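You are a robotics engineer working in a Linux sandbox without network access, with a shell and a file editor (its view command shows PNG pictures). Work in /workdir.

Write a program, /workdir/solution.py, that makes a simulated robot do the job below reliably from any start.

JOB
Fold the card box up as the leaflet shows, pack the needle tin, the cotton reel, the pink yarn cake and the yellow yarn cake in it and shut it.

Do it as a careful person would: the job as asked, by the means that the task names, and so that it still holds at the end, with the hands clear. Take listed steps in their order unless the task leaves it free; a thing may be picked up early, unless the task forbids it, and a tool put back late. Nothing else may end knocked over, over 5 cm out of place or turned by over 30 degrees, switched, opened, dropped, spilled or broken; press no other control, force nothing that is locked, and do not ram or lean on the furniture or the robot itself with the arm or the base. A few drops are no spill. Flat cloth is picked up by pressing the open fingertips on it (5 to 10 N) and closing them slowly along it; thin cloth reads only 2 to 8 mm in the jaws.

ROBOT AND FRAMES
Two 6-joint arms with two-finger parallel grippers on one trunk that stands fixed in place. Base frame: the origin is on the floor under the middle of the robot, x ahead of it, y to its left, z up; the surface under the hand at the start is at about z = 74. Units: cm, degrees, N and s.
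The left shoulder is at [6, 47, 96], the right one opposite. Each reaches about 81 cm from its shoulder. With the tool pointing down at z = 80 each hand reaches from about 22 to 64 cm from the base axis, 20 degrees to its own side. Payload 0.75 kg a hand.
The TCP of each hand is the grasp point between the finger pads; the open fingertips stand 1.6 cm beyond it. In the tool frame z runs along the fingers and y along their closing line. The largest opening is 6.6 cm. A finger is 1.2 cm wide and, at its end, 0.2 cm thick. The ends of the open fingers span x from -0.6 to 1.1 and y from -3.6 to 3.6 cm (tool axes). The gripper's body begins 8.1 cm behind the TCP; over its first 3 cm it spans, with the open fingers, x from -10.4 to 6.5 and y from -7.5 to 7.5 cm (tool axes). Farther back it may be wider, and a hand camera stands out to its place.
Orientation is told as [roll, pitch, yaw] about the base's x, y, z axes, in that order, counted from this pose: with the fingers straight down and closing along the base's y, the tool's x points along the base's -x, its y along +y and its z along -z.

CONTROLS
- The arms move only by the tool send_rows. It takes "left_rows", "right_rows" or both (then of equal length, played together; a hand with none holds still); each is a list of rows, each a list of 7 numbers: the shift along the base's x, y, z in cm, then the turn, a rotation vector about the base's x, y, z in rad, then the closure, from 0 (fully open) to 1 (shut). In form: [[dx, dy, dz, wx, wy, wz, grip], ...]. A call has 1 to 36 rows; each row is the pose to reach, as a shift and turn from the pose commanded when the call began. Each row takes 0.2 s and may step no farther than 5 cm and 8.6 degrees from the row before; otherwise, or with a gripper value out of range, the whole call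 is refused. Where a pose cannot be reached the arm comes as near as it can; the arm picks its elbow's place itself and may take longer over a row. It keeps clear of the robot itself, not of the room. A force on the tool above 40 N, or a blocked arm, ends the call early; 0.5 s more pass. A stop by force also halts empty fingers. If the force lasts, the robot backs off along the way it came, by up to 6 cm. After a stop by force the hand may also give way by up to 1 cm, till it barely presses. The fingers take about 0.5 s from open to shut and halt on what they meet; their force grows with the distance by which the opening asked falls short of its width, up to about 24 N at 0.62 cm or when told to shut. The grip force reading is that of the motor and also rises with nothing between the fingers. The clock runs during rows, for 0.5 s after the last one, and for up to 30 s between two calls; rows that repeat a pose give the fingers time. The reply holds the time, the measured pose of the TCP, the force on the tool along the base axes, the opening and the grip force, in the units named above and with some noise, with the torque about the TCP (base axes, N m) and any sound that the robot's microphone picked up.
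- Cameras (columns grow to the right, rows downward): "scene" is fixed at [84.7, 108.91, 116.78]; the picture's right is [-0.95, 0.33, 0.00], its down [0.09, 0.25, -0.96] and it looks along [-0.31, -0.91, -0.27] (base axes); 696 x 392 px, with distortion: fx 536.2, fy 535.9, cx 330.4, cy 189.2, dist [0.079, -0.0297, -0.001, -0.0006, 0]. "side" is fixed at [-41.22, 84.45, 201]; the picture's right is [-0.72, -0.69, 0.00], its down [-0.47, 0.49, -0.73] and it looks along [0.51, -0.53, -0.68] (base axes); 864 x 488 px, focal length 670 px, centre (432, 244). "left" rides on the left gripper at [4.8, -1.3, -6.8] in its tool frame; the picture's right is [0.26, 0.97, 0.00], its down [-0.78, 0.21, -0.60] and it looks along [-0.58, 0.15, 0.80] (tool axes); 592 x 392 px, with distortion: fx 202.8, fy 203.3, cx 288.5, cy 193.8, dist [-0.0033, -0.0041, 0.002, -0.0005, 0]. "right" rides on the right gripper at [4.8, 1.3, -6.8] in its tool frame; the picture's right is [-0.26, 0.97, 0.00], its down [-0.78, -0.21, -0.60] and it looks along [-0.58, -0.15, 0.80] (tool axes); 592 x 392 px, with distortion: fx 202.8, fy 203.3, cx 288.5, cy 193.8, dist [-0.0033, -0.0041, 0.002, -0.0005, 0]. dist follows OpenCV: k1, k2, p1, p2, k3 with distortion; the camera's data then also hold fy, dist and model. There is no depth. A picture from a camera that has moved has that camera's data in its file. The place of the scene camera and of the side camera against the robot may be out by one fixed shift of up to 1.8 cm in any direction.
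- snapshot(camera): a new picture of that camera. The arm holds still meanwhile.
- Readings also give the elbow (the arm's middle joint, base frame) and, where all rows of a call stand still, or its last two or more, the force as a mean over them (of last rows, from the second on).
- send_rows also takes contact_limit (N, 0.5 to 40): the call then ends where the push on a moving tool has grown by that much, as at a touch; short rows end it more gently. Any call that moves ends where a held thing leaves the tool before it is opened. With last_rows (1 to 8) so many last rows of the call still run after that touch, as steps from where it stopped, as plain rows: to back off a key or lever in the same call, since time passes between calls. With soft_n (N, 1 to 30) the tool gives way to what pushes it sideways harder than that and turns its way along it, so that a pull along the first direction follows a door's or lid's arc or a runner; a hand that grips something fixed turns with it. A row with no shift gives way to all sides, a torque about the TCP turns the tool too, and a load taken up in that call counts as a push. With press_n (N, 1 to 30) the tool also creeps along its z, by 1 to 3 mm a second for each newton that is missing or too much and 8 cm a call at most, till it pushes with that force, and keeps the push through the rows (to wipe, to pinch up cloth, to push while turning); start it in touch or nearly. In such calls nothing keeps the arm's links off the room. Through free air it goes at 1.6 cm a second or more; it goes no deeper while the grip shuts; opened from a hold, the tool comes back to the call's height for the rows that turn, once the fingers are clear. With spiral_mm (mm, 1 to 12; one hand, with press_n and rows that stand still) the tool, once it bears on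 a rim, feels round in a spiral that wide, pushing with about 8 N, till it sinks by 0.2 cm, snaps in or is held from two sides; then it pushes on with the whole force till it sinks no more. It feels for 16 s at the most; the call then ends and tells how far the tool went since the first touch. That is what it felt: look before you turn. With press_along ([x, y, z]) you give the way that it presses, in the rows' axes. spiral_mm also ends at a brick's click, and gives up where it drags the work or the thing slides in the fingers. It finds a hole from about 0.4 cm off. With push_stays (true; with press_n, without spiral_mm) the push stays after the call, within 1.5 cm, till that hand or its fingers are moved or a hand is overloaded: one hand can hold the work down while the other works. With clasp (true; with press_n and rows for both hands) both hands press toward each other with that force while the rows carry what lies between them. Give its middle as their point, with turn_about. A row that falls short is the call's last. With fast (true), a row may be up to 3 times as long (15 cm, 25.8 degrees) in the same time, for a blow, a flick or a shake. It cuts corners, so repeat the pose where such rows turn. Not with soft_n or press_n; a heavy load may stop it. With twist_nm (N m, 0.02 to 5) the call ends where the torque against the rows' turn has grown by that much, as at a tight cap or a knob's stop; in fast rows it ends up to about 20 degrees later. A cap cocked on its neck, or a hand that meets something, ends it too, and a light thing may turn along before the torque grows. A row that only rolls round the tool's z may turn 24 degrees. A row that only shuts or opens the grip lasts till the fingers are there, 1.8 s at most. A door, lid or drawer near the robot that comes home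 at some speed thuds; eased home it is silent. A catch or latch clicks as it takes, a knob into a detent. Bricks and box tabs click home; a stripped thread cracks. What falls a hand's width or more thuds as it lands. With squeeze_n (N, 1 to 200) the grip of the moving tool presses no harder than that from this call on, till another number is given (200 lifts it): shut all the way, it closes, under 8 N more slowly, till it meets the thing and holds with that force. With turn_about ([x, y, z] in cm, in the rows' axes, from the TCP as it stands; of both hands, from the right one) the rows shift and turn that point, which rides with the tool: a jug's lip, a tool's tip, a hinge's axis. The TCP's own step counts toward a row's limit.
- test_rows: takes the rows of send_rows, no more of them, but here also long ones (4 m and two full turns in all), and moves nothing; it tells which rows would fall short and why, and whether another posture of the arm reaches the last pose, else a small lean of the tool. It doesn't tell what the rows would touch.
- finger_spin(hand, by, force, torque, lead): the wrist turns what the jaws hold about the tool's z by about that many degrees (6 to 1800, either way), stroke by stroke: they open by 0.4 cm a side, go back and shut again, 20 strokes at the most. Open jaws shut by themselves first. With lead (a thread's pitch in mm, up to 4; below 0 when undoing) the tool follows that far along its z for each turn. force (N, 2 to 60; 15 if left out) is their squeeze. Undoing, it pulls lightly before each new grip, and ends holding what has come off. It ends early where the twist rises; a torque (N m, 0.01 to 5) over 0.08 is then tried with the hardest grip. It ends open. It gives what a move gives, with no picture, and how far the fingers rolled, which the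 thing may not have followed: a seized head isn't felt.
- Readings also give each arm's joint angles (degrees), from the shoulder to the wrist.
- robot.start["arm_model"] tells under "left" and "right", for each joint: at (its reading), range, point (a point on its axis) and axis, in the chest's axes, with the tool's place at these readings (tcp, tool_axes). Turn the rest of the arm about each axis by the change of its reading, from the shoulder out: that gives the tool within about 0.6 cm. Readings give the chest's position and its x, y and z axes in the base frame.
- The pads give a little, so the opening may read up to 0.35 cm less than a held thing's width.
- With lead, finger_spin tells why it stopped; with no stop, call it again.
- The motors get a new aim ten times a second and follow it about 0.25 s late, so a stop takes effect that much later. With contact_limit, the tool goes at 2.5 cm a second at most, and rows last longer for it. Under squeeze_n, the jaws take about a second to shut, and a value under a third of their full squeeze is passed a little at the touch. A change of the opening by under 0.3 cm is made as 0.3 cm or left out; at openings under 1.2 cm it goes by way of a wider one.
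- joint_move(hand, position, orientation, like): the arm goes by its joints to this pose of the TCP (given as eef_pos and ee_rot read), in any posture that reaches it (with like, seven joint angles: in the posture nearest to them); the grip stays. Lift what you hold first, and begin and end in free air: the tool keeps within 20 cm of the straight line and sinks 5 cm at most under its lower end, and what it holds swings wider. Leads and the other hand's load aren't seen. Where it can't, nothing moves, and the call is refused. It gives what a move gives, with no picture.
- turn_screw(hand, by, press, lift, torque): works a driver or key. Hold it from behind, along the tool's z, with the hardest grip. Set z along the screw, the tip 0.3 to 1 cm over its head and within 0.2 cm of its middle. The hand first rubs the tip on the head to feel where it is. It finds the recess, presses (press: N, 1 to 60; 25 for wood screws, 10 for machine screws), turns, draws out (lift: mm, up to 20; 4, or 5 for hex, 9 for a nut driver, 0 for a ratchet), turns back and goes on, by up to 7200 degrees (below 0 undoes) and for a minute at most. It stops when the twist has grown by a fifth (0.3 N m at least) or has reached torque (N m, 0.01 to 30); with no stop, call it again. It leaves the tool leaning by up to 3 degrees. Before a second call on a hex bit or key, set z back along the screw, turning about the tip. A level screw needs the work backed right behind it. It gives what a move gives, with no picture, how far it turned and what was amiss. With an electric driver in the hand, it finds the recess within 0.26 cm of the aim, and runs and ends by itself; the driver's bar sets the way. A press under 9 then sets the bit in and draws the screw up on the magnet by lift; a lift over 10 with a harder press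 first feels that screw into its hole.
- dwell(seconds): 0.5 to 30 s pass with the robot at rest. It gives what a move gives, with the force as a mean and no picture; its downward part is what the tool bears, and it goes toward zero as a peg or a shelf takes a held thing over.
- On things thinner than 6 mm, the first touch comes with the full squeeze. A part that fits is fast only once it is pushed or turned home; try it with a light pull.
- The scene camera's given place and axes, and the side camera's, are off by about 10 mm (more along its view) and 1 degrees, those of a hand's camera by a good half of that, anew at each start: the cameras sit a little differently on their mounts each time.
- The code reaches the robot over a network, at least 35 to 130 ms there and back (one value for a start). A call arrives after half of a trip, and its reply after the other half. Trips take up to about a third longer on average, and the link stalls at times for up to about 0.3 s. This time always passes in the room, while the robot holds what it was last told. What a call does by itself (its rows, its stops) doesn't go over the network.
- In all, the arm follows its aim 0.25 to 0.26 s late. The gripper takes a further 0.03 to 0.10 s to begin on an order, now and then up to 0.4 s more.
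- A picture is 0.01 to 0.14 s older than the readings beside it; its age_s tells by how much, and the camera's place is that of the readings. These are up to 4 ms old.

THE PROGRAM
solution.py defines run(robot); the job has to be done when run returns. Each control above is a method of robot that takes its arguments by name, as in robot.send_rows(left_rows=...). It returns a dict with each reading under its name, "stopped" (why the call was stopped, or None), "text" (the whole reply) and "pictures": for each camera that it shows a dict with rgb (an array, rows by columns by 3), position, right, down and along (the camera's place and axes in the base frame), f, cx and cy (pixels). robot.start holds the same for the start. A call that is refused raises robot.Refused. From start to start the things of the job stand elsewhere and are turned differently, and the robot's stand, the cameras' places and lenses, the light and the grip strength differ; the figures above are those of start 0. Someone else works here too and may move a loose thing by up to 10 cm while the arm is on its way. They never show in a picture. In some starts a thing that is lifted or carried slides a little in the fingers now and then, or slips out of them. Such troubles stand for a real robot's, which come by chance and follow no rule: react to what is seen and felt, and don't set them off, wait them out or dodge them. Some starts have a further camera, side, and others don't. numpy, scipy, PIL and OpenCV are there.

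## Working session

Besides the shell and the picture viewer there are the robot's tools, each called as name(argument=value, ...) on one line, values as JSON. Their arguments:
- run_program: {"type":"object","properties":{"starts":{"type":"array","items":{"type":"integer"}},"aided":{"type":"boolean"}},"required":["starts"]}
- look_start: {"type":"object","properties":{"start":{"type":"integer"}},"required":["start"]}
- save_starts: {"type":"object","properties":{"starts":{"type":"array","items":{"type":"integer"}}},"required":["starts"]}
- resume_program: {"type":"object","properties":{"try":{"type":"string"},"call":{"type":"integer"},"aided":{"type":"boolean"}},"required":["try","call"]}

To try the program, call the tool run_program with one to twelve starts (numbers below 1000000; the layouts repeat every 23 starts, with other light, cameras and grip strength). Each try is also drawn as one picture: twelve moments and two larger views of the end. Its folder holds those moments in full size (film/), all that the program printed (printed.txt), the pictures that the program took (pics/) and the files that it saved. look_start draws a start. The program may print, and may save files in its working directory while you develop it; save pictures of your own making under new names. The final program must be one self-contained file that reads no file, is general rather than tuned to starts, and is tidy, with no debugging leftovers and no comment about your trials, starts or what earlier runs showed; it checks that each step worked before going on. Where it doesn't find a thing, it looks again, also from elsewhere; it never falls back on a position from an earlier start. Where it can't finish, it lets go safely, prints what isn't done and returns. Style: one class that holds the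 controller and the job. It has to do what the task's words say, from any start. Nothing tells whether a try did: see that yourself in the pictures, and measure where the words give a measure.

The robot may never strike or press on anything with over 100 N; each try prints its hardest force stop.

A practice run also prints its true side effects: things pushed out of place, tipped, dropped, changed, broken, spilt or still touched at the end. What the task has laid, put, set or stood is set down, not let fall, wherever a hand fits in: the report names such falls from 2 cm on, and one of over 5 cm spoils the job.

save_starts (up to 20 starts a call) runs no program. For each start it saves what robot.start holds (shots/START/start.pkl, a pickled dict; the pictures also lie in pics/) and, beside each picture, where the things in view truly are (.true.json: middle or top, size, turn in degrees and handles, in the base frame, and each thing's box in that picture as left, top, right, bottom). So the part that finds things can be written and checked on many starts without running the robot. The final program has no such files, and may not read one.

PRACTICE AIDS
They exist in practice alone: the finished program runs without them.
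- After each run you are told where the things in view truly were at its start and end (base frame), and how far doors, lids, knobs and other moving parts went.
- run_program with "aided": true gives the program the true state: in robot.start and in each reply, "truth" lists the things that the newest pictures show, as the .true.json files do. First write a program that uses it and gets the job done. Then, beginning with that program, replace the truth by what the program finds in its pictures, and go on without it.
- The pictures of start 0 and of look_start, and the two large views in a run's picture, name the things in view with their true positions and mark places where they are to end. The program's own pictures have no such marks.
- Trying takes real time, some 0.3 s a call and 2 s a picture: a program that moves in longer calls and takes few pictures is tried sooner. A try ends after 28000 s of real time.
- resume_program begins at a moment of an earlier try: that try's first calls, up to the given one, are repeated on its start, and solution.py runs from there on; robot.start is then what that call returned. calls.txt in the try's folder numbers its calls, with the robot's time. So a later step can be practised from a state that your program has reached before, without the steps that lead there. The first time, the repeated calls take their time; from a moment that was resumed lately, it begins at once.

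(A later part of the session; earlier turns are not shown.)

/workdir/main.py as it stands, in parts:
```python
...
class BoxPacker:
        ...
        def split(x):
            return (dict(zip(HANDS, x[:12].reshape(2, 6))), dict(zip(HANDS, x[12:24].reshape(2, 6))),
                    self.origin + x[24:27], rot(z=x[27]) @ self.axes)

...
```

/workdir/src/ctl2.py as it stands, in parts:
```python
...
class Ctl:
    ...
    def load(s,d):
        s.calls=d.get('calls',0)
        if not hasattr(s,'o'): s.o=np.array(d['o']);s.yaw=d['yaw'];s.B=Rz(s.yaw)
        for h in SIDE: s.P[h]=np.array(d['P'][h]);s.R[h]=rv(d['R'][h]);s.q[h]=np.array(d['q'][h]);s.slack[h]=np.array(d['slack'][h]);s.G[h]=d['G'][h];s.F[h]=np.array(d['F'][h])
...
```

```bash
cd /workdir; for r in 086_start12 087_start12; do echo == $r; sed -n '/STEP 3/,/DONE 4/p' runs/$r/log.txt | grep -E "fold_flank|LOOK|bear_down" | grep -v "drag" | sed -e 's/<[a-z_]*:[0-9]*//' -e 's/ sig .*yaw/ yaw/' | cut -c1-190 | head -42; done
```

```text
== 086_start12
[67 111s] LOOK ok=True share 0.95 n=106 yaw 23.5 err 0.5 side+1 -1±1.2/-0.0
[79 131s] LOOK ok=True share 0.81 n=109 yaw 7.0 err -0.0 side+1 3±1.6/0.2
[91 151s] LOOK ok=True share 0.92 n=123 yaw 2.4 err 0.4 side+1 1±1.3/0.2
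[103 170s] LOOK ok=True share 0.91 n=124 yaw 0.9 err -0.1 side+1 -0±1.3/0.2
[104 172s] travel:367  R[10.9 -6.4  9.3] d[0.1 0.1 0.1] F[-16. -13.  -1.] o6.6    
[106 177s] press:380  L[-4.4 -5.   0.6] d[-0.1  0.   0.1] F[-1.  2. 15.] o0.0 R[11.  -6.5  9.3] d[0.2 0.  0.1] F[-13. -10.   0.] o6.6    
[107 180s] lift:983  L[-4.4 -5.   0.6] d[-0.1  0.   0.1] F[ 1. -2. 14.] o0.0 R[10.8 -6.6  0.1] d[ 0.  -0.1 -0.1] F[14. 10.  6.] o6.6    
[108 182s] lift:985  L[-4.5 -5.1  0.7] d[-0.2 -0.1  0.2] F[-6.  3. 19.] o0.0 R[ 9.9 -6.4  0.8] d[-0.1  0.1  0.5] F[22.  3. -7.] o6.6 side+1=4.9   
[109 185s] lift:987  L[-4.5 -5.1  0.7] d[-0.2 -0.1  0.2] F[-7.  3. 19.] o0.0 R[ 8.8 -6.4  3.6] d[-0.3  0.1  0.6] F[24.  6. -3.] o6.6 side+1=37.2   
[110 186s] fold_flank:997  L[-4.6 -5.   0.6] d[-0.3 -0.   0.1] F[-4.  4. 16.] o0.0 R[10.9 -6.7  3.4] d[-0.2 -0.2  0.2] F[-16. -12.   2.] o6.6 side+1=14.4   
[111 188s] lift:983  L[-4.6 -5.   0.6] d[-0.3 -0.   0.1] F[-4.  5. 17.] o0.0 R[10.6 -6.5  0.1] d[-0.  -0.  -0.1] F[5. 5. 4.] o6.6    
[112 190s] lift:985  L[-4.6 -5.   0.6] d[-0.3 -0.   0.1] F[-7.  5. 17.] o0.0 R[ 9.3 -6.1  0.7] d[-0.5  0.4  0.3] F[ 7. -2. -3.] o6.6 side+1=18.6   
[113 194s] lift:987  L[-4.6 -5.   0.6] d[-0.3 -0.   0.1] F[-7.  4. 18.] o0.0 R[ 7.  -5.7  3.6] d[-0.9  0.8  0.1] F[17.  8. -4.] o6.6 side+1=60.4   
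[114 196s] fold_flank:1006  L[-4.5 -5.   0.6] d[-0.2 -0.   0.1] F[-4.  4. 16.] o0.0 R[ 8.  -6.   3.7] d[-0.5  0.5 -0.1] F[15.  8. -6.] o2.52 side+1=74.7   
[115 199s] fold_flank:1010  L[-4.5 -5.1  0.6] d[-0.2 -0.1  0.1] F[-3.  3. 16.] o0.0 R[ 3.7 -7.6  3.2] d[0.3 0.4 0.6] F[6. 1. 7.] o2.52 side+1=136.3 front ear+1=-3.2 back ear+1=-3.2   
[116 201s] fold_flank:1018  L[-4.5 -5.1  0.7] d[-0.2 -0.1  0.2] F[-2.  2. 16.] o0.0 R[ 3.7 -7.5  3. ] d[0.6 0.5 1. ] F[ 5.  1. 11.] o2.52 side+1=139.2 front ear+1=-9.0 back ear+1=-8.9   
[117 202s] fold_flank:1018  L[-4.5 -5.1  0.6] d[-0.2 -0.1  0.1] F[-2.  3. 15.] o0.0 R[ 3.7 -7.5  2.7] d[0.7 0.5 1.2] F[ 5.  1. 13.] o2.52 side+1=141.4 front ear+1=-13.8 back ear+1=-13.7   
[118 203s] fold_flank:1018  L[-4.5 -5.1  0.6] d[-0.2 -0.1  0.1] F[-2.  2. 16.] o0.0 R[ 3.8 -7.5  2.6] d[0.9 0.5 1.4] F[ 4.  1. 15.] o2.52 side+1=142.6 front ear+1=-16.9 back ear+1=-16.9   
[119 204s] fold_flank:1018  L[-4.5 -5.1  0.6] d[-0.2 -0.1  0.1] F[-3.  2. 15.] o0.0 R[ 3.8 -7.4  2.5] d[0.9 0.6 1.5] F[ 2. -0. 16.] o2.52 side+1=144.2 front ear+1=-21.0 back ear+1=-21.0   
[120 214s] wait:353  L[-4.6 -5.1  0.6] d[-0.3 -0.1  0.1] F[-1.  1. 16.] o0.0 R[ 3.7 -7.5  2.4] d[0.8 0.5 1.4] F[ 1. -1. 15.] o2.52 side+1=146.9 front ear+1=-27.9 back ear+1=-27.9   
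[121 217s] fold_flank:1020  L[-4.6 -5.1  0.6] d[-0.3 -0.1  0.1] F[-1.  1. 16.] o0.0 R[ 8.6 -6.5  8.3] d[ 0.1 -0.   0. ] F[-1. -1. -7.] o2.48 side+1=87.4 front ear+1=-12.6 back ear+1=-12.6   
[126 225s] LOOK ok=True share 0.94 n=131 yaw -0.9 err 0.1 side+1 87±0.5/87.3
[128 227s] LOOK ok=True share 0.88 n=123 yaw -1.1 err -0.1 side-1 -0±10.0/0.3
[140 246s] LOOK ok=True share 0.88 n=128 yaw -1.1 err -0.1 side-1 -0±10.0/0.3
[141 248s] travel:367  R[-11.1  -1.9   9.3] d[-0.2  0.1  0.1] F[ -5. -10.   1.] o6.6    
[143 253s] press:380  L[ 4.  -0.6  0.6] d[-0.3 -0.1  0.1] F[-3.  0. 18.] o0.0 R[-11.   -1.7   9.4] d[-0.1  0.3  0.1] F[-4. -9.  1.] o6.6    
[144 256s] lift:983  L[ 4.1 -0.5  0.5] d[-0.2 -0.   0. ] F[-2. -0. 18.] o0.0 R[-10.8  -1.8   0.3] d[-0.1  0.2  0.1] F[-2. -3.  4.] o6.6    
[145 258s] lift:985  L[ 4.3 -0.4  0.6] d[0.  0.1 0.1] F[ 3.  3. 15.] o0.0 R[-9.5 -2.5  0.2] d[ 0.4 -0.5 -0.1] F[-12.   4.  -5.] o6.6    
[146 261s] lift:987  L[ 4.3 -0.4  0.6] d[0.  0.1 0.1] F[ 4.  3. 15.] o0.0 R[-8.7 -2.6  2.8] d[ 0.4 -0.6 -0.2] F[-15.  -3.  -4.] o6.6 side-1=30.4   
[147 262s] fold_flank:997  L[ 4.3 -0.4  0.6] d[-0.   0.1  0.1] F[ 4. -4. 16.] o0.0 R[-11.   -2.    3.1] d[ 0.1  0.  -0.2] F[ 7. 12. -4.] o6.6 side-1=9.6   
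[148 264s] lift:983  L[ 4.4 -0.4  0.6] d[0.1 0.1 0.1] F[ 3. -3. 16.] o0.0 R[-10.6  -1.9   0.3] d[0.  0.1 0.1] F[-1. -4.  4.] o6.6    
[149 266s] lift:985  L[ 4.3 -0.3  0.5] d[0.  0.2 0. ] F[ 3. -0. 17.] o0.0 R[-9.2 -2.4  0.2] d[ 0.6 -0.4 -0.1] F[-12.  -3.  -2.] o6.6 side-1=10.6   
[150 269s] lift:987  L[ 4.3 -0.4  0.6] d[0.  0.1 0.1] F[ 3. -0. 18.] o0.0 R[-6.9 -2.4  3.6] d[ 1.1 -0.4  0.2] F[-7.  0. -5.] o6.6 side-1=59.1   
[151 271s] fold_flank:1006  L[ 4.3 -0.4  0.6] d[0.  0.1 0.1] F[ 5. -5. 17.] o0.0 R[-7.7 -2.3  3.6] d[ 0.8 -0.3 -0.1] F[ 4. 10. -8.] o2.55 side-1=73.7   
[152 275s] fold_flank:1010  L[ 4.4 -0.4  0.6] d[0.1 0.1 0.1] F[ 2. -5. 16.] o0.0 R[-3.3 -3.4  3.1] d[0.2 0.1 0.5] F[-10.  -8.  10.] o2.55 side-1=138.4 front ear-1=-6.9 back ear-1=-6.9   
[153 276s] fold_flank:1018  L[ 4.4 -0.4  0.6] d[0.1 0.1 0.1] F[ 3. -4. 17.] o0.0 R[-3.1 -3.4  2.9] d[0.2 0.1 0.6] F[-10.  -7.  13.] o2.55 side-1=141.7 front ear-1=-14.3 back ear-1=-14.3   
[154 286s] wait:353  L[ 4.5 -0.4  0.6] d[0.2 0.1 0.1] F[ 2. -2. 17.] o0.0 R[-3.  -3.4  2.8] d[0.3 0.1 0.5] F[-7. -4. 11.] o2.58 side-1=143.3 front ear-1=-19.6 back ear-1=-19.5   
[155 289s] fold_flank:1020  L[ 4.4 -0.4  0.6] d[0.1 0.1 0.1] F[ 1. -3. 17.] o0.0 R[-8.5 -2.1  8.3] d[ 0.  -0.1  0.1] F[ 0. -2. -6.] o2.48 side-1=85.0 front ear-1=-7.0 back ear-1=-6.9   
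[160 296s] LOOK ok=True share 0.90 n=163 yaw 1.0 err 0.0 side-1 84±0.5/84.8
[161 298s] travel:367  R[-8.3 -2.   9.1] d[-0.1  0.  -0.1] F[ -6. -11.   2.] o6.6    
[163 304s] press:380  L[ 4.2 -0.6  0.6] d[-0.1 -0.1  0.1] F[-3.  0. 16.] o0.0 R[-8.3 -1.9  9.1] d[-0.   0.1 -0.1] F[-4. -9.  1.] o6.6    
[164 305s] fold_flank:1005  L[ 4.2 -0.6  0.7] d[-0.1 -0.1  0.2] F[-3.  1. 16.] o0.0 R[-8.3 -2.1  2.8] d[-0.1 -0.1  0.1] F[2. 2. 4.] o6.6    
== 087_start12
[53 93s] LOOK ok=True share 0.94 n=105 yaw 23.4 err 0.4 side+1 -1±1.3/-0.0
[56 98s] bear_down:385  L[-0.1 17.7  0.5] d[-0.1 -0.3 -0. ] F[-2.  2.  5.] o0.0    
[57 99s] bear_down:386  L[-0.1 17.7  0.5] d[-0.1 -0.3  0. ] F[ 1. -1.  5.] o0.0    
[60 103s] bear_down:385  L[-0.1 17.7  0.5] d[-0.1 -0.3  0. ] F[-0. -0.  5.] o0.0 R[ 0.  -4.   0.5] d[ 0.  0. -0.] F[-2. -0.  9.] o0.0    
[61 104s] bear_down:386  L[-0.1 17.7  0.5] d[-0.1 -0.3  0. ] F[-0. -1.  6.] o0.0 R[ 0.  -4.   0.5] d[ 0. -0. -0.] F[6. 1. 9.] o0.0    
[69 116s] LOOK ok=True share 0.92 n=127 yaw 7.5 err -0.5 side+1 -0±1.1/0.2
[72 122s] bear_down:385  L[ 0.  18.   0.5] d[ 0. -0.  0.] F[-3.  3.  6.] o0.0    
[73 122s] bear_down:386  L[ 0.1 18.   0.5] d[ 0.1  0.  -0. ] F[-2.  3.  7.] o0.0    
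[76 127s] bear_down:385  L[ 0.1 17.9  0.5] d[ 0.1 -0.1 -0. ] F[-1.  2.  6.] o0.0 R[ 0.1 -4.   0.6] d[0.1 0.  0.1] F[0. 0. 8.] o0.0    
[77 128s] bear_down:386  L[ 0.1 17.9  0.5] d[ 0.1 -0.1 -0. ] F[-1.  2.  7.] o0.0 R[ 0.1 -4.   0.5] d[ 0.1 -0.  -0. ] F[4. 4. 5.] o0.0    
[83 138s] LOOK ok=True share 0.93 n=125 yaw 2.4 err 0.4 side+1 0±1.3/0.2
[86 143s] bear_down:385  L[ 0.2 17.9  0.6] d[ 0.2 -0.1  0.1] F[ 2. -1.  6.] o0.0    
[87 144s] bear_down:386  L[ 0.1 17.9  0.5] d[ 0.1 -0.1 -0. ] F[ 4. -2.  1.] o0.0    
[90 149s] bear_down:385  L[ 0.1 18.   0.5] d[ 0.1  0.  -0. ] F[ 4. -2.  1.] o0.0 R[-0.  -4.   0.5] d[-0. -0.  0.] F[-1. -1.  5.] o0.0    
[91 150s] bear_down:386  L[ 0.1 18.   0.5] d[ 0.1  0.  -0. ] F[ 3. -2.  2.] o0.0 R[-0.  -4.1  0.6] d[-0.  -0.1  0. ] F[-4. -3.  6.] o0.0    
[97 159s] LOOK ok=True share 0.95 n=130 yaw 1.3 err 0.3 side+1 -0±1.3/0.2
[98 161s] travel:367  R[10.7 -6.6  9.3] d[-0.1 -0.1  0.1] F[-17. -13.  -0.] o6.56    
[100 166s] press:380  L[-4.4 -5.2  0.7] d[-0.1 -0.2  0.2] F[-5. 10.  7.] o0.0 R[10.8 -6.6  9.3] d[-0.1 -0.1  0.1] F[-14. -11.  -0.] o6.56    
[101 167s] bear_down:385  L[-4.3 -5.2  0.7] d[-0.  -0.2  0.2] F[-2.  3.  6.] o0.0 R[10.8 -6.6  9.3] d[-0.1 -0.1  0.1] F[-13. -11.  -0.] o6.56    
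[102 168s] bear_down:386  L[-4.4 -5.   0.7] d[-0.1  0.   0.1] F[  4. -10.   7.] o0.0 R[10.8 -6.6  9.3] d[-0.  -0.1  0.1] F[-14. -10.   1.] o6.56    
[103 171s] lift:989  L[-4.4 -4.9  0.6] d[-0.1  0.1 -0. ] F[ 4. -9.  8.] o0.0 R[10.7 -6.6  0.2] d[-0.  -0.1 -0. ] F[-2. -2.  4.] o6.6    
[104 173s] lift:991  L[-4.7 -4.8  0.7] d[-0.4  0.2  0. ] F[-5. -1. 14.] o0.0 R[ 9.7 -6.3  0.7] d[-0.3  0.2  0.4] F[19.  1. -5.] o6.6 side+1=3.5   
[105 176s] lift:993  L[-4.6 -4.8  0.6] d[-0.3  0.2 -0. ] F[-7. -1. 14.] o0.0 R[ 6.  -4.2  3.2] d[-3.2  2.3  0.2] F[17. 12. -2.] o6.53 side+1=8.8   
[106 177s] fold_flank:1003  L[-4.6 -4.8  0.6] d[-0.3  0.2 -0. ] F[-2.  0. 12.] o0.0 R[11.3 -6.7  3.4] d[ 0.2 -0.2  0.2] F[-17. -13.   1.] o6.56    
[107 179s] lift:989  L[-4.6 -4.8  0.6] d[-0.3  0.2 -0. ] F[-2.  2. 12.] o0.0 R[10.6 -6.6  0.2] d[-0.  -0.1 -0. ] F[-3. -3.  4.] o6.6    
[108 181s] lift:991  L[-4.7 -4.7  0.6] d[-0.4  0.3 -0. ] F[-6.  2. 14.] o0.0 R[ 9.5 -6.2  0.8] d[-0.4  0.3  0.4] F[23. 10. -4.] o6.6 side+1=13.6   
[109 185s] lift:993  L[-4.7 -4.8  0.7] d[-0.4  0.2  0. ] F[-6.  3. 14.] o0.0 R[ 7.6 -6.2  3.8] d[-0.4  0.3  0.4] F[21.  8. -1.] o6.6 side+1=53.4   
[110 186s] fold_flank:1012  L[-4.7 -4.7  0.6] d[-0.4  0.3 -0.1] F[-2.  2. 10.] o0.0 R[ 8.  -6.   3.7] d[-0.5  0.5 -0. ] F[15. 10. -7.] o2.58 side+1=71.4   
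[111 190s] fold_flank:1016  L[-4.8 -4.8  0.6] d[-0.5  0.2 -0. ] F[-1.  0. 11.] o0.0 R[ 3.5 -7.6  3.2] d[0.  0.4 0.6] F[ 2. -1.  8.] o2.55 side+1=135.3 front ear+1=-1.6 back ear+1=-1.5   
[112 191s] fold_flank:1024  L[-4.8 -4.8  0.6] d[-0.5  0.2 -0. ] F[-1.  1. 10.] o0.0 R[ 3.5 -7.6  2.9] d[0.2 0.4 0.7] F[6. 2. 9.] o2.58 side+1=137.1 front ear+1=-4.7 back ear+1=-4.7   
[113 192s] fold_flank:1024  L[-4.8 -4.8  0.6] d[-0.5  0.2 -0. ] F[-2.  1. 11.] o0.0 R[ 3.5 -7.6  2.8] d[0.4 0.4 0.9] F[ 5.  1. 11.] o2.55 side+1=138.3 front ear+1=-7.2 back ear+1=-7.2   
[114 194s] fold_flank:1024  L[-4.8 -4.8  0.6] d[-0.5  0.2 -0. ] F[-2. -1. 10.] o0.0 R[ 3.6 -7.6  2.7] d[0.5 0.4 1. ] F[ 3.  1. 11.] o2.58 front ear+1=-9.0 back ear+1=-9.0   
[115 195s] fold_flank:1024  L[-4.8 -4.8  0.6] d[-0.5  0.2 -0. ] F[-1.  0. 11.] o0.0 R[ 3.6 -7.6  2.7] d[0.7 0.4 1.2] F[ 6.  4. 12.] o2.58 side+1=140.0 front ear+1=-10.8 back ear+1=-10.8   
[116 196s] fold_flank:1024  L[-4.8 -4.8  0.6] d[-0.5  0.2 -0. ] F[-2. -0. 10.] o0.0 R[ 3.6 -7.6  2.5] d[0.7 0.4 1.2] F[ 1. -1. 14.] o2.55 side+1=142.0 front ear+1=-15.0 back ear+1=-14.9   
[117 206s] wait:353  L[-4.8 -4.8  0.6] d[-0.5  0.2 -0. ] F[-2. -1. 10.] o0.0 R[ 3.5 -7.6  2.5] d[0.5 0.4 1.2] F[ 1. -0. 14.] o2.55 side+1=143.1 front ear+1=-19.2 back ear+1=-19.1   
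[118 209s] fold_flank:1026  L[-4.8 -4.8  0.6] d[-0.5  0.2 -0. ] F[-2. -0. 12.] o0.0 R[ 8.6 -6.6  8.2] d[ 0.1 -0.1 -0. ] F[ 0. -0. -7.] o2.52 side+1=85.1 front ear+1=-6.1 back ear+1=-6.8   
[123 217s] LOOK ok=True share 0.94 n=129 yaw -1.5 err 0.5 side+1 85±0.5/85.1
[125 219s] LOOK ok=True share 0.89 n=122 yaw -1.5 err 0.5 side-1 -0±10.0/0.4
[128 224s] bear_down:385  L[-0.1 17.9  0.5] d[-0.1 -0.1  0. ] F[-2.  1.  8.] o0.0    
[129 225s] bear_down:386  L[-0.1 18.   0.5] d[-0.1 -0.  -0. ] F[-2. -0.  8.] o0.0    
[132 229s] bear_down:385  L[-0.1 17.9  0.5] d[-0.1 -0.1 -0. ] F[ 0. -1.  5.] o0.0 R[ 0.2 -4.1  0.6] d[ 0.2 -0.1  0.1] F[2. 3. 5.] o0.0    
[133 230s] bear_down:386  L[-0.1 17.9  0.5] d[-0.1 -0.1 -0. ] F[ 1. -1.  5.] o0.0 R[ 0.1 -4.1  0.5] d[ 0.1 -0.1 -0. ] F[4. 4. 3.] o0.0    
```

```bash
cd /workdir; grep -h -B4 "STOP" runs/087_start{4,8}/log.txt | cut -c1-250; sed -n '/STEP 8/,/DONE 8/p' runs/087_start0/log.txt | grep -E "act:12|LOOK" | cut -c1-220; grep -h "DONE 4" runs/08[36]*/log.txt | sed -e 's/.*err [-0-9.]* //' | cut -c1-150; python3 - <<'E'
import pickle,glob
for f in sorted(glob.glob('runs/087_start0/view*.pkl')):
    d=pickle.load(open(f,'rb'))
    if 'act:12' in d['where'].split('<')[0]: print(f,d['where'],{k:v.get('now') for k,v in d['truth'].items() if 'lid' in k or 'back wall' in k},d['truth']['card box lid flap']['centre'])
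E
```

```text
[126 222s] press:380<fold_flank:1000  L[ 4.3 -0.7  0.7] d[ 0.  -0.2  0.2] F[-10.  10.   5.] o0.0 R[-11.   -1.9   9.3] d[-0.1  0.1  0.1] F[-4. -9.  1.] o6.59    
[127 223s] bear_down:385<press:381  L[ 4.4 -0.6  0.6] d[ 0.1 -0.1  0.1] F[-1.  0.  5.] o0.0 R[-11.   -1.9   9.2] d[-0.1  0.1  0. ] F[-4. -8.  1.] o6.59    
[128 224s] bear_down:386<press:381  L[ 4.2 -0.4  0.7] d[-0.1  0.1  0.1] F[ 0. -2. 12.] o0.0 R[-11.   -1.9   9.2] d[-0.1  0.1  0. ] F[-3. -8.  2.] o6.59    
[129 227s] lift:989<fold_flank:1002  L[ 4.2 -0.3  0.6] d[-0.1  0.2  0. ] F[ 3. -4. 11.] o0.0 R[-10.9  -2.1   0.5] d[-0.2 -0.1  0.3] F[ -8. -14.  10.] o6.59    
[130 229s] lift:991<fold_flank:1002  L[ 4.1 -0.1  0.5] d[-0.2  0.4 -0.1] F[-3.  4.  2.] o0.0 R[-9.6 -2.1  0.7] d[ 0.3 -0.1  0.3] F[-1. -2.  0.] o6.59 side-1=1.0  STOP stopped in row 6 (left hand): the force on the tool passed its limit at 40 N (the r
--
[227 406s] bear_down:386<press:381  L[-0.  11.6  0.8] d[-0.   0.1  0.1] F[ 1. -5. 11.] o6.55    
[228 411s] travel:367<act:1070  L[-0.1 11.6  0.8] d[-0.1  0.1  0.1] F[ 1. -3. 12.] o6.55 R[ -9.8 -11.7   7.5] d[0.2 0.  0. ] F[1. 2. 3.] o5.4    
[229 414s] act:1071<until:777  L[ 0.  11.6  0.8] d[0.  0.1 0.2] F[ 2. -4. 12.] o6.55 R[-10.9 -11.4   3.1] d[-0.3  0.3 -0.1] F[-0.  2.  2.] o0.21 side-1=92.3 front ear-1=-42.4   
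[230 422s] act:1074<until:777  L[-0.1 11.5  0.8] d[-0.1 -0.   0.1] F[ 1. -3. 12.] o6.51 R[-12.  -10.5   3.2] d[-6.2 -6.3 -0. ] F[-6.  2.  1.] o1.87 front wall=2.1 back wall=-9.0 lid=6.9 side-1=90.7 front ear-1=-140.1   
[231 428s] act:1074<until:777  L[ 0.4 12.3  0.5] d[ 0.4  0.8 -0.1] F[-3.  1. -0.] o6.59 R[-10.1 -12.1   3.3] d[-4.3 -7.9  0.1] F[-2. -2.  1.] o0.0 front wall=0.5 back wall=-0.1 side+1=82.4 front ear+1=0.2 side-1=84.9 front ear-1=-94.0 back ear-1=-38.
--
[134 246s] bear_down:385<press:381  L[ 4.2 -0.9  0.7] d[-0.1 -0.4  0.2] F[-4.  3.  9.] o0.0 R[-8.6 -1.9  9.4] d[-0.1  0.1  0.2] F[-4. -9.  1.] o6.55    
[135 248s] bear_down:386<press:381  L[ 4.1 -0.3  0.8] d[-0.2  0.2  0. ] F[ 1. -5. 11.] o0.0 R[-8.6 -1.9  9.4] d[-0.1  0.1  0.2] F[-5. -8.  1.] o6.55    
[136 249s] fold_flank:1011<act:1043  L[ 4.1 -0.3  0.7] d[-0.2  0.2 -0. ] F[ 3. -4. 12.] o0.0 R[-8.7 -2.2  2.8] d[-0.1 -0.2  0.1] F[2. 2. 4.] o6.55    
[137 251s] fold_flank:1012<act:1043  L[ 4.1 -0.3  0.7] d[-0.2  0.2 -0. ] F[ 4. -6. 12.] o0.0 R[-6.9 -2.8  3.9] d[ 1.6 -0.8  0.2] F[ 5.  9. -5.] o2.48 side-1=94.3   
[138 254s] fold_flank:1016<act:1043  L[ 4.5 -0.   0.9] d[0.2 0.5 0.1] F[-1.  3.  1.] o0.0 R[-3.5 -3.6  3.1] d[-0.2 -0.1  0.9] F[ 5.  4. -1.] o2.48 side-1=141.6 front ear-1=-14.4 back ear-1=-14.6  STOP stopped in row 14 (left hand): the force on the t
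--
[248 486s] bend_inner_wall:1150<act:1163  L[0.  7.1 0.8] d[-0.1  0.5  0.1] F[ 0. -3. 17.] o0.0 R[-0.  -6.9  5.9] d[-0.   0.2  0.4] F[-6. -7.  5.] o4.81 front wall=92.0 wall top=54.7 inner wall=12.8 front ear+1=106.0 front ear-1=104.4   
[249 487s] act:1167<until:777  L[0.  7.1 0.8] d[-0.1  0.5  0.1] F[-0. -2. 16.] o0.0 R[-0.  -6.6  5. ] d[-0.   0.1  0.5] F[0. 1. 9.] o4.85 wall top=53.5 inner wall=30.7 front ear+1=104.9 front ear-1=103.2   
[250 488s] act:1167<until:777  L[0.1 7.1 0.8] d[-0.   0.5  0.1] F[ 0. -4. 16.] o0.0 R[ 0.  -6.7  4.6] d[0.  0.  0.8] F[-9. -9. 13.] o4.55 wall top=44.7 inner wall=53.7 front ear+1=101.7 front ear-1=101.6   
[251 490s] act:1167<until:777  L[0.  7.1 0.8] d[-0.1  0.5  0.1] F[ 1. -3. 17.] o0.0 R[ 0.2 -7.   3.5] d[ 0.2 -0.1  0.3] F[-4. -5.  7.] o3.85 front wall=90.5 wall top=46.8 inner wall=78.5 side+1=84.6 front ear+1=93.4 side-1=84.5 front ear-1=93.4   
[252 492s] act:1167<until:777  L[0.1 7.1 0.7] d[-0.   0.5  0. ] F[-0.  0.  3.] o0.0 R[ 0.1 -7.1  3. ] d[0.1 0.  0.3] F[0. 0. 1.] o3.4 front wall=89.5 wall top=47.9 inner wall=88.1 front ear+1=91.5 front ear-1=91.5  STOP stopped in row 2 (right hand):
[253 493s] act:1167<until:777  L[0.1 7.1 0.7] d[-0.   0.5  0. ] F[-2. -0. 21.] o0.0 R[ 0.2 -7.1  2.8] d[0.2 0.  0.1] F[ 1. -1.  6.] o3.4 inner wall=89.2   
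[254 495s] act:1167<until:777  L[0.1 7.1 0.8] d[0.  0.5 0.1] F[1. 0. 3.] o0.0 R[ 0.1 -7.5  2.5] d[ 0.1 -0.   0.2] F[0. 1. 2.] o2.55 inner wall=104.2 side+1=86.2 front ear+1=89.5 side-1=86.2 front ear-1=89.5  STOP stopped in row 2 (right hand): the he
[255 495s] act:1167<until:777  L[0.  7.1 0.7] d[-0.1  0.5 -0. ] F[-6.  4. 22.] o0.0 R[ 0.1 -7.5  2.4] d[0.1 0.  0.1] F[-3. -4.  7.] o2.52    
[256 497s] act:1167<until:777  L[0.1 7.  0.8] d[-0.1  0.4  0.1] F[-0. -1.  2.] o0.0 R[ 0.1 -7.8  2.3] d[0.1 0.  0.3] F[-3. -2. -0.] o1.89 wall top=50.4 inner wall=113.3 side+1=87.3 side-1=87.3  STOP stopped in row 2 (right hand): the held thing left 
--
[271 524s] act:1167<until:777  L[0.1 7.1 0.7] d[0.  0.6 0. ] F[ 1. -4. 19.] o0.0 R[ 0.1 -7.   3.8] d[ 0.1 -0.3 -0. ] F[-5. -7.  4.] o4.4 front wall=83.1 wall top=34.0 inner wall=85.2 side+1=85.2 side-1=85.7 front ear-1=89.6   
[272 526s] act:1167<until:777  L[0.1 7.1 0.7] d[0.  0.6 0. ] F[ 0. -3. 20.] o0.0 R[ 0.  -7.2  3. ] d[ 0.  -0.3 -0.2] F[-5. -6.  4.] o4.03 front wall=85.7 wall top=38.4 inner wall=93.4 side+1=86.7 side-1=86.7   
[273 527s] act:1167<until:777  L[0.1 7.1 0.7] d[0.  0.6 0. ] F[ 0. -4. 19.] o0.0 R[ 0.  -7.2  2.7] d[ 0.  -0.1  0. ] F[-6. -7.  5.] o3.22 front wall=87.4 wall top=42.5 inner wall=100.0   
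[274 528s] act:1167<until:777  L[0.1 7.1 0.7] d[0.  0.6 0. ] F[ 1. -3. 18.] o0.0 R[ 0.  -7.5  2.4] d[ 0.  -0.1  0.1] F[-7. -8.  5.] o2.48 front wall=89.0 wall top=46.0 inner wall=108.4   
[275 529s] act:1167<until:777  L[0.1 7.1 0.8] d[0.  0.5 0.1] F[0. 0. 3.] o0.0 R[ 0.1 -7.8  2.2] d[0.1 0.  0.1] F[ 0. -0.  1.] o1.66 wall top=49.5 inner wall=117.5  STOP stopped in row 2 (right hand): the held thing left the tool; the commanded pose i
--
[303 576s] LOOK ok=True share 0.68 n=117 sig [0.03 0.04 0.11] box [39.43 -1.58 73.95] err [ 0.33 -0.18] yaw -0.1 err -1.1 front wall 51±0.8/51.5
[304 580s] travel:367<act:1160  L[0.  7.1 0.7] d[ 0.1  0.6 -0. ] F[-2. -0. 21.] o0.0 R[  0.  -14.7   5.2] d[0.  0.  0.1] F[1. 1. 4.] o4.88    
[305 582s] act:1161<until:777  L[0.  7.1 0.7] d[ 0.1  0.6 -0. ] F[-2. -0. 22.] o0.0 R[ 0.3 -7.2  5. ] d[ 0.3 -0.5 -0. ] F[-7. -8.  3.] o4.88 front wall=81.4   
[306 583s] act:1167<until:777  L[0.  7.1 0.7] d[ 0.1  0.6 -0. ] F[-2. -0. 21.] o0.0 R[ 0.3 -7.2  4.4] d[ 0.3 -0.5 -0. ] F[-2. -6.  4.] o4.88 front wall=79.4   
[307 585s] act:1167<until:777  L[-0.   7.   0.7] d[0.1 0.6 0. ] F[-0.  1.  2.] o0.0 R[ 0.2 -7.1  3.7] d[ 0.2 -0.4 -0.1] F[2. 2. 0.] o4.4 front wall=82.0 inner wall=86.3 side+1=86.1 side-1=86.1  STOP stopped in row 2 (right hand): the held thing left 
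[308 586s] act:1167<until:777  L[0.  7.  0.7] d[0.1 0.5 0. ] F[ 1. -1. 20.] o0.0 R[ 0.1 -7.1  3.6] d[ 0.1 -0.4 -0.2] F[-4. -5.  6.] o4.4 inner wall=87.6   
[309 587s] act:1167<until:777  L[0.  7.  0.7] d[0.1 0.6 0. ] F[ 1. -2. 20.] o0.0 R[-0.1 -7.2  2.8] d[-0.1 -0.4 -0.4] F[-4. -6.  4.] o4.03 front wall=85.1 wall top=38.6 inner wall=96.3 side+1=88.1 side-1=88.1   
[310 588s] act:1167<until:777  L[0.  7.  0.7] d[0.1 0.6 0. ] F[ 0. -2. 21.] o0.0 R[-0.1 -7.3  2.3] d[-0.1 -0.2 -0.3] F[-6. -6.  2.] o3.51 front wall=86.8 wall top=44.0 inner wall=101.0   
[311 589s] act:1167<until:777  L[0.  7.  0.7] d[ 0.1  0.6 -0. ] F[-2.  0. 19.] o0.0 R[-0.1 -7.6  2. ] d[-0.1 -0.2 -0.3] F[-5. -7.  5.] o2.63 front wall=88.6 wall top=47.0 inner wall=108.8   
[312 591s] act:1167<until:777  L[0.  7.  0.7] d[0.1 0.6 0. ] F[ 0. -0.  2.] o0.0 R[-0.1 -7.8  1.7] d[-0.1  0.1 -0.3] F[ 3.  1. -1.] o1.92 front wall=89.7 wall top=50.3 inner wall=115.4 front ear+1=89.6 front ear-1=89.6  STOP stopped in row 2 (right h
[229 467s] LOOK ok=False share 0.55 n=105 sig [0.04 0.05 0.27] box [38.92 -1.6  73.72] err [-0.08 -1.4 ] yaw 1.3 err -1.7 back wall 3±0.8/0.0
[229 467s] LOOK ok=False share 0.56 n=105 sig [0.04 0.05 0.27] box [39.   -1.   73.72] err [ 0.  -0.8] yaw 4.3 err 1.3 back wall 3±0.8/0.0
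[231 469s] LOOK ok=True share 0.67 n=116 sig [0.05 0.07 0.29] box [38.39 -1.55 73.72] err [-0.61 -1.35] yaw 0.3 err -2.7 back wall -3±0.9/0.0
[234 473s] LOOK ok=True share 0.83 n=124 sig [0.04 0.05 0.13] box [38.48 -0.85 73.72] err [-0.52 -0.65] yaw 1.5 err -1.5 back wall 0±0.1/0.0
[244 494s] LOOK ok=True share 0.89 n=120 sig [0.03 0.04 0.13] box [ 37.59 -12.25  73.72] err [-0.61 -0.65] yaw 0.0 err -1.0 back wall 1±0.1/0.0
[245 496s] travel:367<act:1211     
[247 502s] grip_tray:950<act:1212  R[-0.  -8.4  2.5] d[-0. -0.  0.] F[1. 1. 7.] o0.86    
[248 508s] act:1214<until:777  front wall=90.4   
[249 512s] act:1215<until:777  R[ 0.  -8.4  2.5] d[ 0. -0.  0.] F[ 7.  7. -3.] o0.85 inner wall=97.8   
[251 517s] act:1218<until:777  L[-0.1 29.2  0.8] d[-0.1  0.2 -0.1] F[-6.  4.  5.] o0.0 R[ 0.  -8.4  2.5] d[ 0.  -0.1  0. ] F[ 5.  5. -3.] o0.85 lid=2.4 flap=1.1 wing-1=1.3   
[252 524s] act:1219<until:777  R[ 0.  -8.6  2.5] d[ 0.  -0.3  0. ] F[ 4.  3. -3.] o0.85 lid=10.5   
[253 526s] act:1219<until:777  R[ 0.  -8.6  2.5] d[ 0.  -0.3  0. ] F[ 4.  3. -3.] o0.85    
[254 532s] act:1221<until:777  R[-0.  -8.6  2.6] d[-0.  -0.3  0.1] F[ 3.  2. -3.] o0.85 back ear-1=89.7   
[255 533s] act:1223<until:777  R[-0.1 -8.7  2.6] d[-0.1 -0.4  0.1] F[ 1.  0. -4.] o2.55    
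[259 541s] LOOK ok=False share 0.58 n=99 sig [0.05 0.05 0.26] box [ 37.59 -12.25  73.72] err [-0.81 -0.15] yaw 0.0 err 0.0 back wall 27±0.5/30.5
[259 541s] LOOK ok=False share 0.57 n=98 sig [0.05 0.05 0.26] box [ 38.   -14.    73.72] err [-0.4 -1.9] yaw -3.0 err -3.0 back wall 27±0.5/30.5
[261 543s] LOOK ok=False share 0.58 n=104 sig [0.05 0.05 0.27] box [ 37.59 -12.25  73.72] err [-0.81 -0.15] yaw 0.0 err 0.0 back wall 27±0.5/30.5
[261 543s] LOOK ok=False share 0.58 n=104 sig [0.05 0.05 0.27] box [ 38.   -14.    73.72] err [-0.4 -1.9] yaw -3.0 err -3.0 back wall 27±0.5/30.5
[263 546s] LOOK ok=True share 0.70 n=100 sig [0.06 0.05 0.24] box [ 38.06 -12.72  73.72] err [-0.34 -0.62] yaw -0.4 err -0.4 back wall 30±0.4/30.5
side+1=89.3 front ear+1=-22.8 back ear+1=-23.2 side-1=85.5 front ear-1=-9.1 back ear-1=-9.1
side+1=87.3 front ear+1=-12.8 back ear+1=-14.2 side-1=85.7 front ear-1=-9.4 back ear-1=-9.4
side+1=86.2 front ear+1=-11.3 back ear+1=-11.8 side-1=84.8 front ear-1=-6.8 back ear-1=-6.7
side+1=87.2 front ear+1=-12.4 back ear+1=-13.5 side-1=85.9 front ear-1=-10.0 back ear-1=-10.0
side+1=87.5 front ear+1=-15.3 back ear+1=-15.3 side-1=86.2 front ear-1=-11.2 back ear-1=-11.2
side+1=90.7 front ear+1=-25.3 back ear+1=-28.2 side-1=85.3 front ear-1=-8.4 back ear-1=-8.4
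side+1=89.5 front ear+1=-20.6 back ear+1=-24.0 side-1=85.4 front ear-1=-8.8 back ear-1=-8.7
side+1=87.2 front ear+1=-14.3 back ear+1=-14.3 side-1=84.5 front ear-1=-6.2 back ear-1=-6.2
side+1=87.1 front ear+1=-13.3 back ear+1=-13.3 side-1=85.9 front ear-1=-10.2 back ear-1=-10.1
side+1=86.8 front ear+1=-12.6 back ear+1=-12.6 side-1=94.3 front ear-1=-39.2 back ear-1=-39.1
side+1=87.0 front ear+1=-12.1 back ear+1=-13.1 side-1=84.8 front ear-1=-7.0 back ear-1=-6.9
side+1=87.1 front ear+1=-13.4 back ear+1=-13.4 side-1=85.4 front ear-1=-8.6 back ear-1=-8.6
side+1=87.2 front ear+1=-12.6 back ear+1=-14.1 side-1=86.3 front ear-1=-11.0 back ear-1=-11.0
side+1=87.7 front ear+1=-17.1 back ear+1=-17.1 side-1=94.8 front ear-1=-41.0 back ear-1=-41.0
side+1=86.4 front ear+1=-11.5 back ear+1=-12.3 side-1=87.0 front ear-1=-12.6 back ear-1=-12.5
side+1=87.1 front ear+1=-13.6 back ear+1=-13.6 side-1=85.0 front ear-1=-7.4 back ear-1=-7.3
side+1=90.2 front ear+1=-26.2 back ear+1=-27.3 side-1=84.8 front ear-1=-7.0 back ear-1=-6.9
side+1=86.6 front ear+1=-12.8 back ear+1=-12.8 side-1=84.7 front ear-1=-6.7 back ear-1=-6.7
side+1=87.3 front ear+1=-14.7 back ear+1=-15.4 side-1=84.5 front ear-1=-5.7 back ear-1=-5.6
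runs/087_start0/view250.pkl act:1217<until:777 {'card box left lid wing': 0.3, 'card box lid': -0.0, 'card box back wall': 0.0, 'card box lid flap': 0.3, 'card box right lid wing': 0.3} [37.9, 20.4, 77.7]
```

```bash
cd /workdir; for d in runs/08[67]*; do echo -n "${d:5} "; grep -h "BLANK" $d/log.txt | tail -1 | sed -e 's/.*box //' -e 's/{.*edge/edge/' | tr '\n' ' '; grep -h "CAL" $d/log.txt | tail -1 | sed -e 's/.*CAL//' -e "s/[(),' ]\+/ /g" -e 's/\([lr]\) /\1/g' | cut -c1-110; done
```

```text
086_start10 [39.58 -4.83 74.  ] err [ 0.08 -0.13] yaw 25.1 err -0.9 edge 19.5 cpu 7  0.24 fits [ l64 r173 l238 l117 l132 l122 l132 l51 l34 r69 r174 r85 r161 r92 r131 r113 r37 ]
086_start11 [34.16  4.62 73.91] err [-0.04  0.22] yaw 12.1 err 1.1 edge 18.5 cpu 7  0.28 fits [ l131 r136 l71 l174 l120 l188 l77 l163 l144 l106 r211 r67 r148 r93 r112 r77 r62 ]
086_start12 [41.34 -0.7  73.93] err [-0.16 -0.  ] yaw 23.5 err 0.5 edge 28.0 cpu 6  0.23 fits [ l147 r121 l49 l179 l127 l122 l52 r53 r227 r101 r153 r121 r97 r83 r40 ]
086_start13 [47.66 -6.6  73.88] err [-0.34  0.2 ] yaw 8.7 err -0.3 edge 28.0 cpu 7  0.24 fits [ l211 r166 l80 l252 l172 l209 l180 l133 l126 l50 r65 r243 r184 r190 r177 r128 r145 r43 ]
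086_start14 [42.56 -5.69 74.19] err [-0.14 -0.59] yaw 27.9 err -0.1 edge 28.5 cpu 7  0.22 fits [ l157 r143 l209 l130 l130 l45 l32 r59 r235 r89 r157 r116 r101 r104 r32 ]
086_start15 [ 43.32 -13.15  73.81] err [0.82 0.15] yaw 9.6 err 0.6 edge 29.0 cpu 7  0.19 fits [ l188 r118 l28 l233 l143 l126 l138 l96 l60 l53 r75 r193 r115 r167 r111 r138 r146 r61 ]
086_start16 [34.29 -7.21 73.62] err [-0.21  0.39] yaw 6.4 err 0.4 edge 18.5 cpu 6  0.25 fits [ l194 r92 l239 l77 l156 l83 l138 l89 l60 r49 r219 r99 r170 r78 r167 r128 r99 ]
086_start17 [ 43.21 -10.38  73.85] err [0.61 0.22] yaw 5.5 err 0.5 edge 29.0 cpu 7  0.21 fits [ l192 r179 l45 l251 l153 l154 l140 l124 l69 l31 r74 r235 r167 r198 r135 r157 r156 r66 ]
086_start18 [33.72 -6.21 73.86] err [-0.38 -0.21] yaw 6.4 err -0.6 edge 19.5 cpu 7  0.27 fits [ l171 r109 l230 l79 l188 l106 l150 l109 l77 r218 r64 r153 r81 r126 r76 r29 ]
086_start19 [48.21 -6.09 74.06] err [0.61 0.41] yaw 23.4 err 0.4 edge 29.0 cpu 7  0.27 fits [ l216 r177 l52 l201 l168 l218 l169 l116 l71 l43 r85 r251 r175 r186 r161 r134 r138 r43 ]
086_start20 [45.31 -6.14 73.95] err [ 0.71 -0.44] yaw 29.7 err -0.3 edge 19.5 cpu 7  0.21 fits [ l111 r184 l29 l240 l139 l185 l140 l129 l58 l52 r74 r212 r99 r175 r124 r135 r117 r36 ]
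086_start21 [31.89 -4.85 73.76] err [-0.51 -0.25] yaw 12.4 err -0.6 edge 18.0 cpu 6  0.25 fits [ l118 r167 l177 l76 l130 l90 l107 l112 l73 r50 r197 r59 r152 r84 r113 r95 r50 ]
087_start0 [ 43.53 -12.43  73.72] err [-0.17 -0.43] yaw 3.0 err 0.0 edge 28.0 cpu 9  0.27 fits [ l185 r124 l47 l258 l169 l154 l176 l126 l93 l39 r78 r244 r163 r195 r159 r156 r152 r57 ]
087_start1 [ 37.03 -12.    73.81] err [-0.17  0.1 ] yaw -25.8 err 0.2 edge 18.0 cpu 8  0.22 fits [ l223 r96 l54 l237 l139 l155 l157 l129 l105 l38 r56 r224 r137 r219 r143 r156 r80 r34 ]
087_start12 [41.34 -0.75 73.99] err [-0.16 -0.05] yaw 23.4 err 0.4 edge 28.0 cpu 8  0.20 fits [ l147 r121 l49 l179 l126 l118 l52 r51 r226 r101 r153 r123 r96 r85 r38 ]
087_start2 [34.18 -9.1  73.49] err [0.58 0.7 ] yaw -31.3 err 1.7 edge 18.0 cpu 9  0.27 fits [ l155 r173 l43 l234 l103 l150 l135 l130 l88 l26 r28 r207 r130 r201 r114 r144 r66 r40 ]
087_start22 [37.52 -3.75 73.61] err [-0.28 -0.05] yaw 6.1 err 0.1 edge 18.0 cpu 8  0.25 fits [ l185 r220 l52 l224 l121 l169 l95 l147 l69 l29 r51 r205 r108 r158 r113 r125 r91 r45 ]
087_start3 [ 35.81 -11.04  73.93] err [ 0.41 -0.54] yaw -30.4 err -1.4 edge 19.0 cpu 9  0.23 fits [ l214 r177 l57 l205 l103 l160 l141 l138 l111 l43 r32 r220 r132 r185 r145 r145 r57 r44 ]
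087_start4 [ 47.04 -14.82  73.78] err [ 0.14 -0.32] yaw 6.1 err 0.1 edge 23.5 cpu 8  0.32 fits [ l223 r160 l63 l250 l194 l170 l213 l132 l123 l81 r74 r230 r155 r195 r149 r166 r165 r61 ]
087_start5 [39.43 -5.59 73.74] err [ 0.23 -0.19] yaw 0.7 err -0.3 edge 18.5 cpu 8  0.22 fits [ l207 r144 l61 l255 l133 l179 l121 l139 l81 l38 r54 r228 r146 r181 r120 r125 r116 r65 ]
087_start6 [ 43.97 -10.05  73.76] err [-0.03  0.05] yaw 171.0 err -0.0 edge 18.5 cpu 9  0.22 fits [ l163 r215 l39 l233 l168 l134 l191 l103 l53 l41 r111 r180 r130 r213 r116 r186 r218 r137 ]
087_start7 [45.23 -0.08 73.97] err [ 0.63 -0.38] yaw 164.9 err -0.1 edge 29.0 cpu 8  0.20 fits [ l129 r222 l58 l241 l154 l183 l162 l116 l101 l44 r76 r185 r156 r213 r147 r150 r114 r52 ]
087_start8 [37.37 -7.53 73.95] err [ 0.27 -0.13] yaw 2.5 err -0.5 edge 19.0 cpu 8  0.21 fits [ l141 r110 l32 l246 l94 l168 l85 l140 l68 l30 r57 r224 r129 r180 r104 r146 r117 r65 ]
087_start9 [34.47 -6.4  73.5 ] err [ 0.17 -0.1 ] yaw -36.1 err -0.1 edge 18.5 cpu 8  0.24 fits [ l78 r183 l41 l208 l95 l161 l110 l137 l110 l40 r225 r123 r152 r125 r126 r43 r40 ]
```

```bash
cd /workdir; grep LOOK runs/087_start0/log.txt | sed -e 's/ sig \[[^]]*\]//' | cut -c1-130 | awk '{print $1,$4,$6,$7,$12,$13,$14,$15,$16,$17,$18,$19,$20}' | head -60; python3 vw.py rko 3 runs/087_start0/view229.pkl runs/087_start0/view259.pkl
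```

```text
[42 ok=True 0.93 n=150 73.72] err [-0.11 -0.47] yaw 3.0 err 0.0 side+1
[56 ok=True 0.96 n=135 err [-0.12 -0.46] yaw 2.7 err -0.3 side+1 0±1.2/0.2
[70 ok=True 0.95 n=133 err [-0.11 -0.49] yaw 1.0 err 0.0 side+1 0±1.3/0.2
[94 ok=True 0.97 n=143 err [ 0.01 -0.48] yaw -4.0 err 0.0 side+1
[97 ok=True 0.94 n=139 err [-0.02 -0.51] yaw -4.0 err 0.0 side-1 -0±10.0/0.6
[111 ok=True 0.95 n=142 err [-0. -0.53] yaw -0.7 err -0.7 side-1 -0±10.0/0.6
[134 ok=True 0.92 n=165 err [-0.07 -0.48] yaw 3.1 err -0.9 side-1 84±0.5/83.7
[136 ok=True 0.96 n=193 err [-0.02 -0.43] yaw 3.1 err -0.9 front ear-1
[148 ok=True 0.88 n=145 err [ 0.05 -0.44] yaw 1.7 err -0.3 front
[150 ok=True 0.86 n=125 err [-0.05 -0.42] yaw 1.8 err -0.2 front ear+1
[158 ok=True 0.91 n=128 err [-0.04 -0.49] yaw 2.6 err -0.4 front ear+1
[162 ok=True 0.99 n=150 err [-0.12 -0.38] yaw 2.7 err -0.3 back ear-1
[174 ok=True 0.99 n=142 err [-0.12 -0.45] yaw 3.7 err -0.3 back ear-1
[176 ok=True 0.98 n=127 err [-0.21 -0.49] yaw 3.5 err -0.5 back ear+1
[184 ok=True 0.98 n=144 err [-0.16 -0.49] yaw 2.6 err -0.4 back ear+1
[188 ok=True 0.89 n=187 err [ 0.05 -0.49] yaw 2.4 err -0.6 front
[202 ok=True 0.95 n=122 err [ 0.01 -0.41] yaw 2.2 err -0.8 front
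[204 ok=True 0.88 n=115 err [ 0.02 -0.49] yaw 2.0 err -1.0 front
[224 ok=True 0.73 n=80 err [-0.58 -0.7 ] yaw 1.3 err -1.7 front
[229 ok=False 0.55 n=105 err [-0.08 -1.4 ] yaw 1.3 err -1.7 back
[229 ok=False 0.56 n=105 err [ 0. -0.8] yaw 4.3 err 1.3 back
[231 ok=True 0.67 n=116 err [-0.61 -1.35] yaw 0.3 err -2.7 back wall
[234 ok=True 0.83 n=124 err [-0.52 -0.65] yaw 1.5 err -1.5 back wall
[244 ok=True 0.89 n=120 73.72] err [-0.61 -0.65] yaw 0.0 err -1.0 back
[259 ok=False 0.58 n=99 73.72] err [-0.81 -0.15] yaw 0.0 err 0.0 back
[259 ok=False 0.57 n=98 73.72] err [-0.4 -1.9] yaw -3.0 err -3.0 back
[261 ok=False 0.58 n=104 73.72] err [-0.81 -0.15] yaw 0.0 err 0.0 back
[261 ok=False 0.58 n=104 73.72] err [-0.4 -1.9] yaw -3.0 err -3.0 back
[263 ok=True 0.70 n=100 73.72] err [-0.34 -0.62] yaw -0.4 err -0.4 back
[265 ok=True 0.68 n=115 73.72] err [-0.7 -0.85] yaw -2.5 err -2.5 back
[272 ok=True 0.96 n=79 73.72] err [-0.23 -1.21] yaw 0.2 err -0.8 wing+1
[288 ok=True 0.95 n=75 73.72] err [-0.21 -1.22] yaw 2.5 err -0.5 wing+1
[294 ok=True 0.67 n=112 73.72] err [-0.66 -1.12] yaw 0.1 err -2.9 back
[304 ok=False 0.60 n=124 73.72] err [-1. -0.4] yaw 0.0 err -2.0 back
[304 ok=False 0.58 n=122 73.72] err [ 0.3 -1.4] yaw 0.0 err -2.0
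[306 ok=False 0.62 n=131 73.72] err [-1. -0.4] yaw 0.0 err -2.0 back
[306 ok=False 0.60 n=128 73.72] err [ 0.3 -1.4] yaw 0.0 err -2.0
[308 ok=False 0.63 n=103 73.72] err [-1. -0.4] yaw 0.0 err -2.0 back
[308 ok=False 0.63 n=103 73.72] err [ 0.3 -1.4] yaw 0.0 err -2.0
[310 ok=True 0.81 n=107 73.72] err [-0.77 -0.49] yaw 0.1 err -1.9 back
[317 ok=True 0.97 n=72 73.72] err [-0.32 -1.16] yaw 0.9 err -0.1 wing-1
[332 ok=True 0.85 n=98 73.72] err [-0.52 -1.24] yaw -1.0 err -1.0 wing-1
[338 ok=False 0.55 n=121 73.72] err [-0.52 -0.44] yaw -1.0 err -1.0 back
[338 ok=False 0.46 n=95 73.72] err [ 0.9 -1.9] yaw 2.0 err 2.0
[340 ok=False 0.46 n=100 73.72] err [-0.52 -0.44] yaw -1.0 err -1.0 back
[340 ok=False 0.46 n=102 73.72] err [ 0.9 -1.9] yaw 2.0 err 2.0
[342 ok=True 0.66 n=117 73.72] err [-0.12 -0.48] yaw -0.3 err -0.3 back
[349 ok=True 0.99 n=102 73.72] err [-0.23 -1.17] yaw -0.7 err -0.7 flap
[361 ok=True 1.00 n=95 73.72] err [-0.23 -1.19] yaw -0.0 err -0.0 flap
[367 ok=True 0.76 n=131 73.72] err [-0.56 -0.74] yaw -1.5 err -1.5 back
[377 ok=True 0.74 n=118 err [-0.46 -0.7 ] yaw -0.6 err -1.6 back
[391 ok=True 0.72 n=113 err [-0.45 -0.75] yaw -0.8 err -1.8 back wall
[393 ok=True 0.74 n=119 err [-0.39 -0.71] yaw -0.7 err -1.7 back wall
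[407 ok=True 0.75 n=120 err [-0.41 -0.73] yaw -1.8 err -1.8 back wall
[409 ok=True 0.74 n=120 err [-0.39 -0.64] yaw -1.7 err -1.7 back wall
[425 ok=True 0.71 n=114 err [-0.36 -0.63] yaw -1.6 err -1.6 back wall
[427 ok=True 0.72 n=118 err [-0.42 -0.69] yaw -1.6 err -1.6 back wall
[443 ok=True 0.74 n=119 err [-0.46 -0.71] yaw -1.6 err -1.6 back wall
[445 ok=True 0.67 n=125 err [-0.25 -0.62] yaw -1.0 err -1.0 back wall
[466 ok=True 0.67 n=106 err [-0.2 -0.67] yaw -2.5 err -1.5 back wall
```

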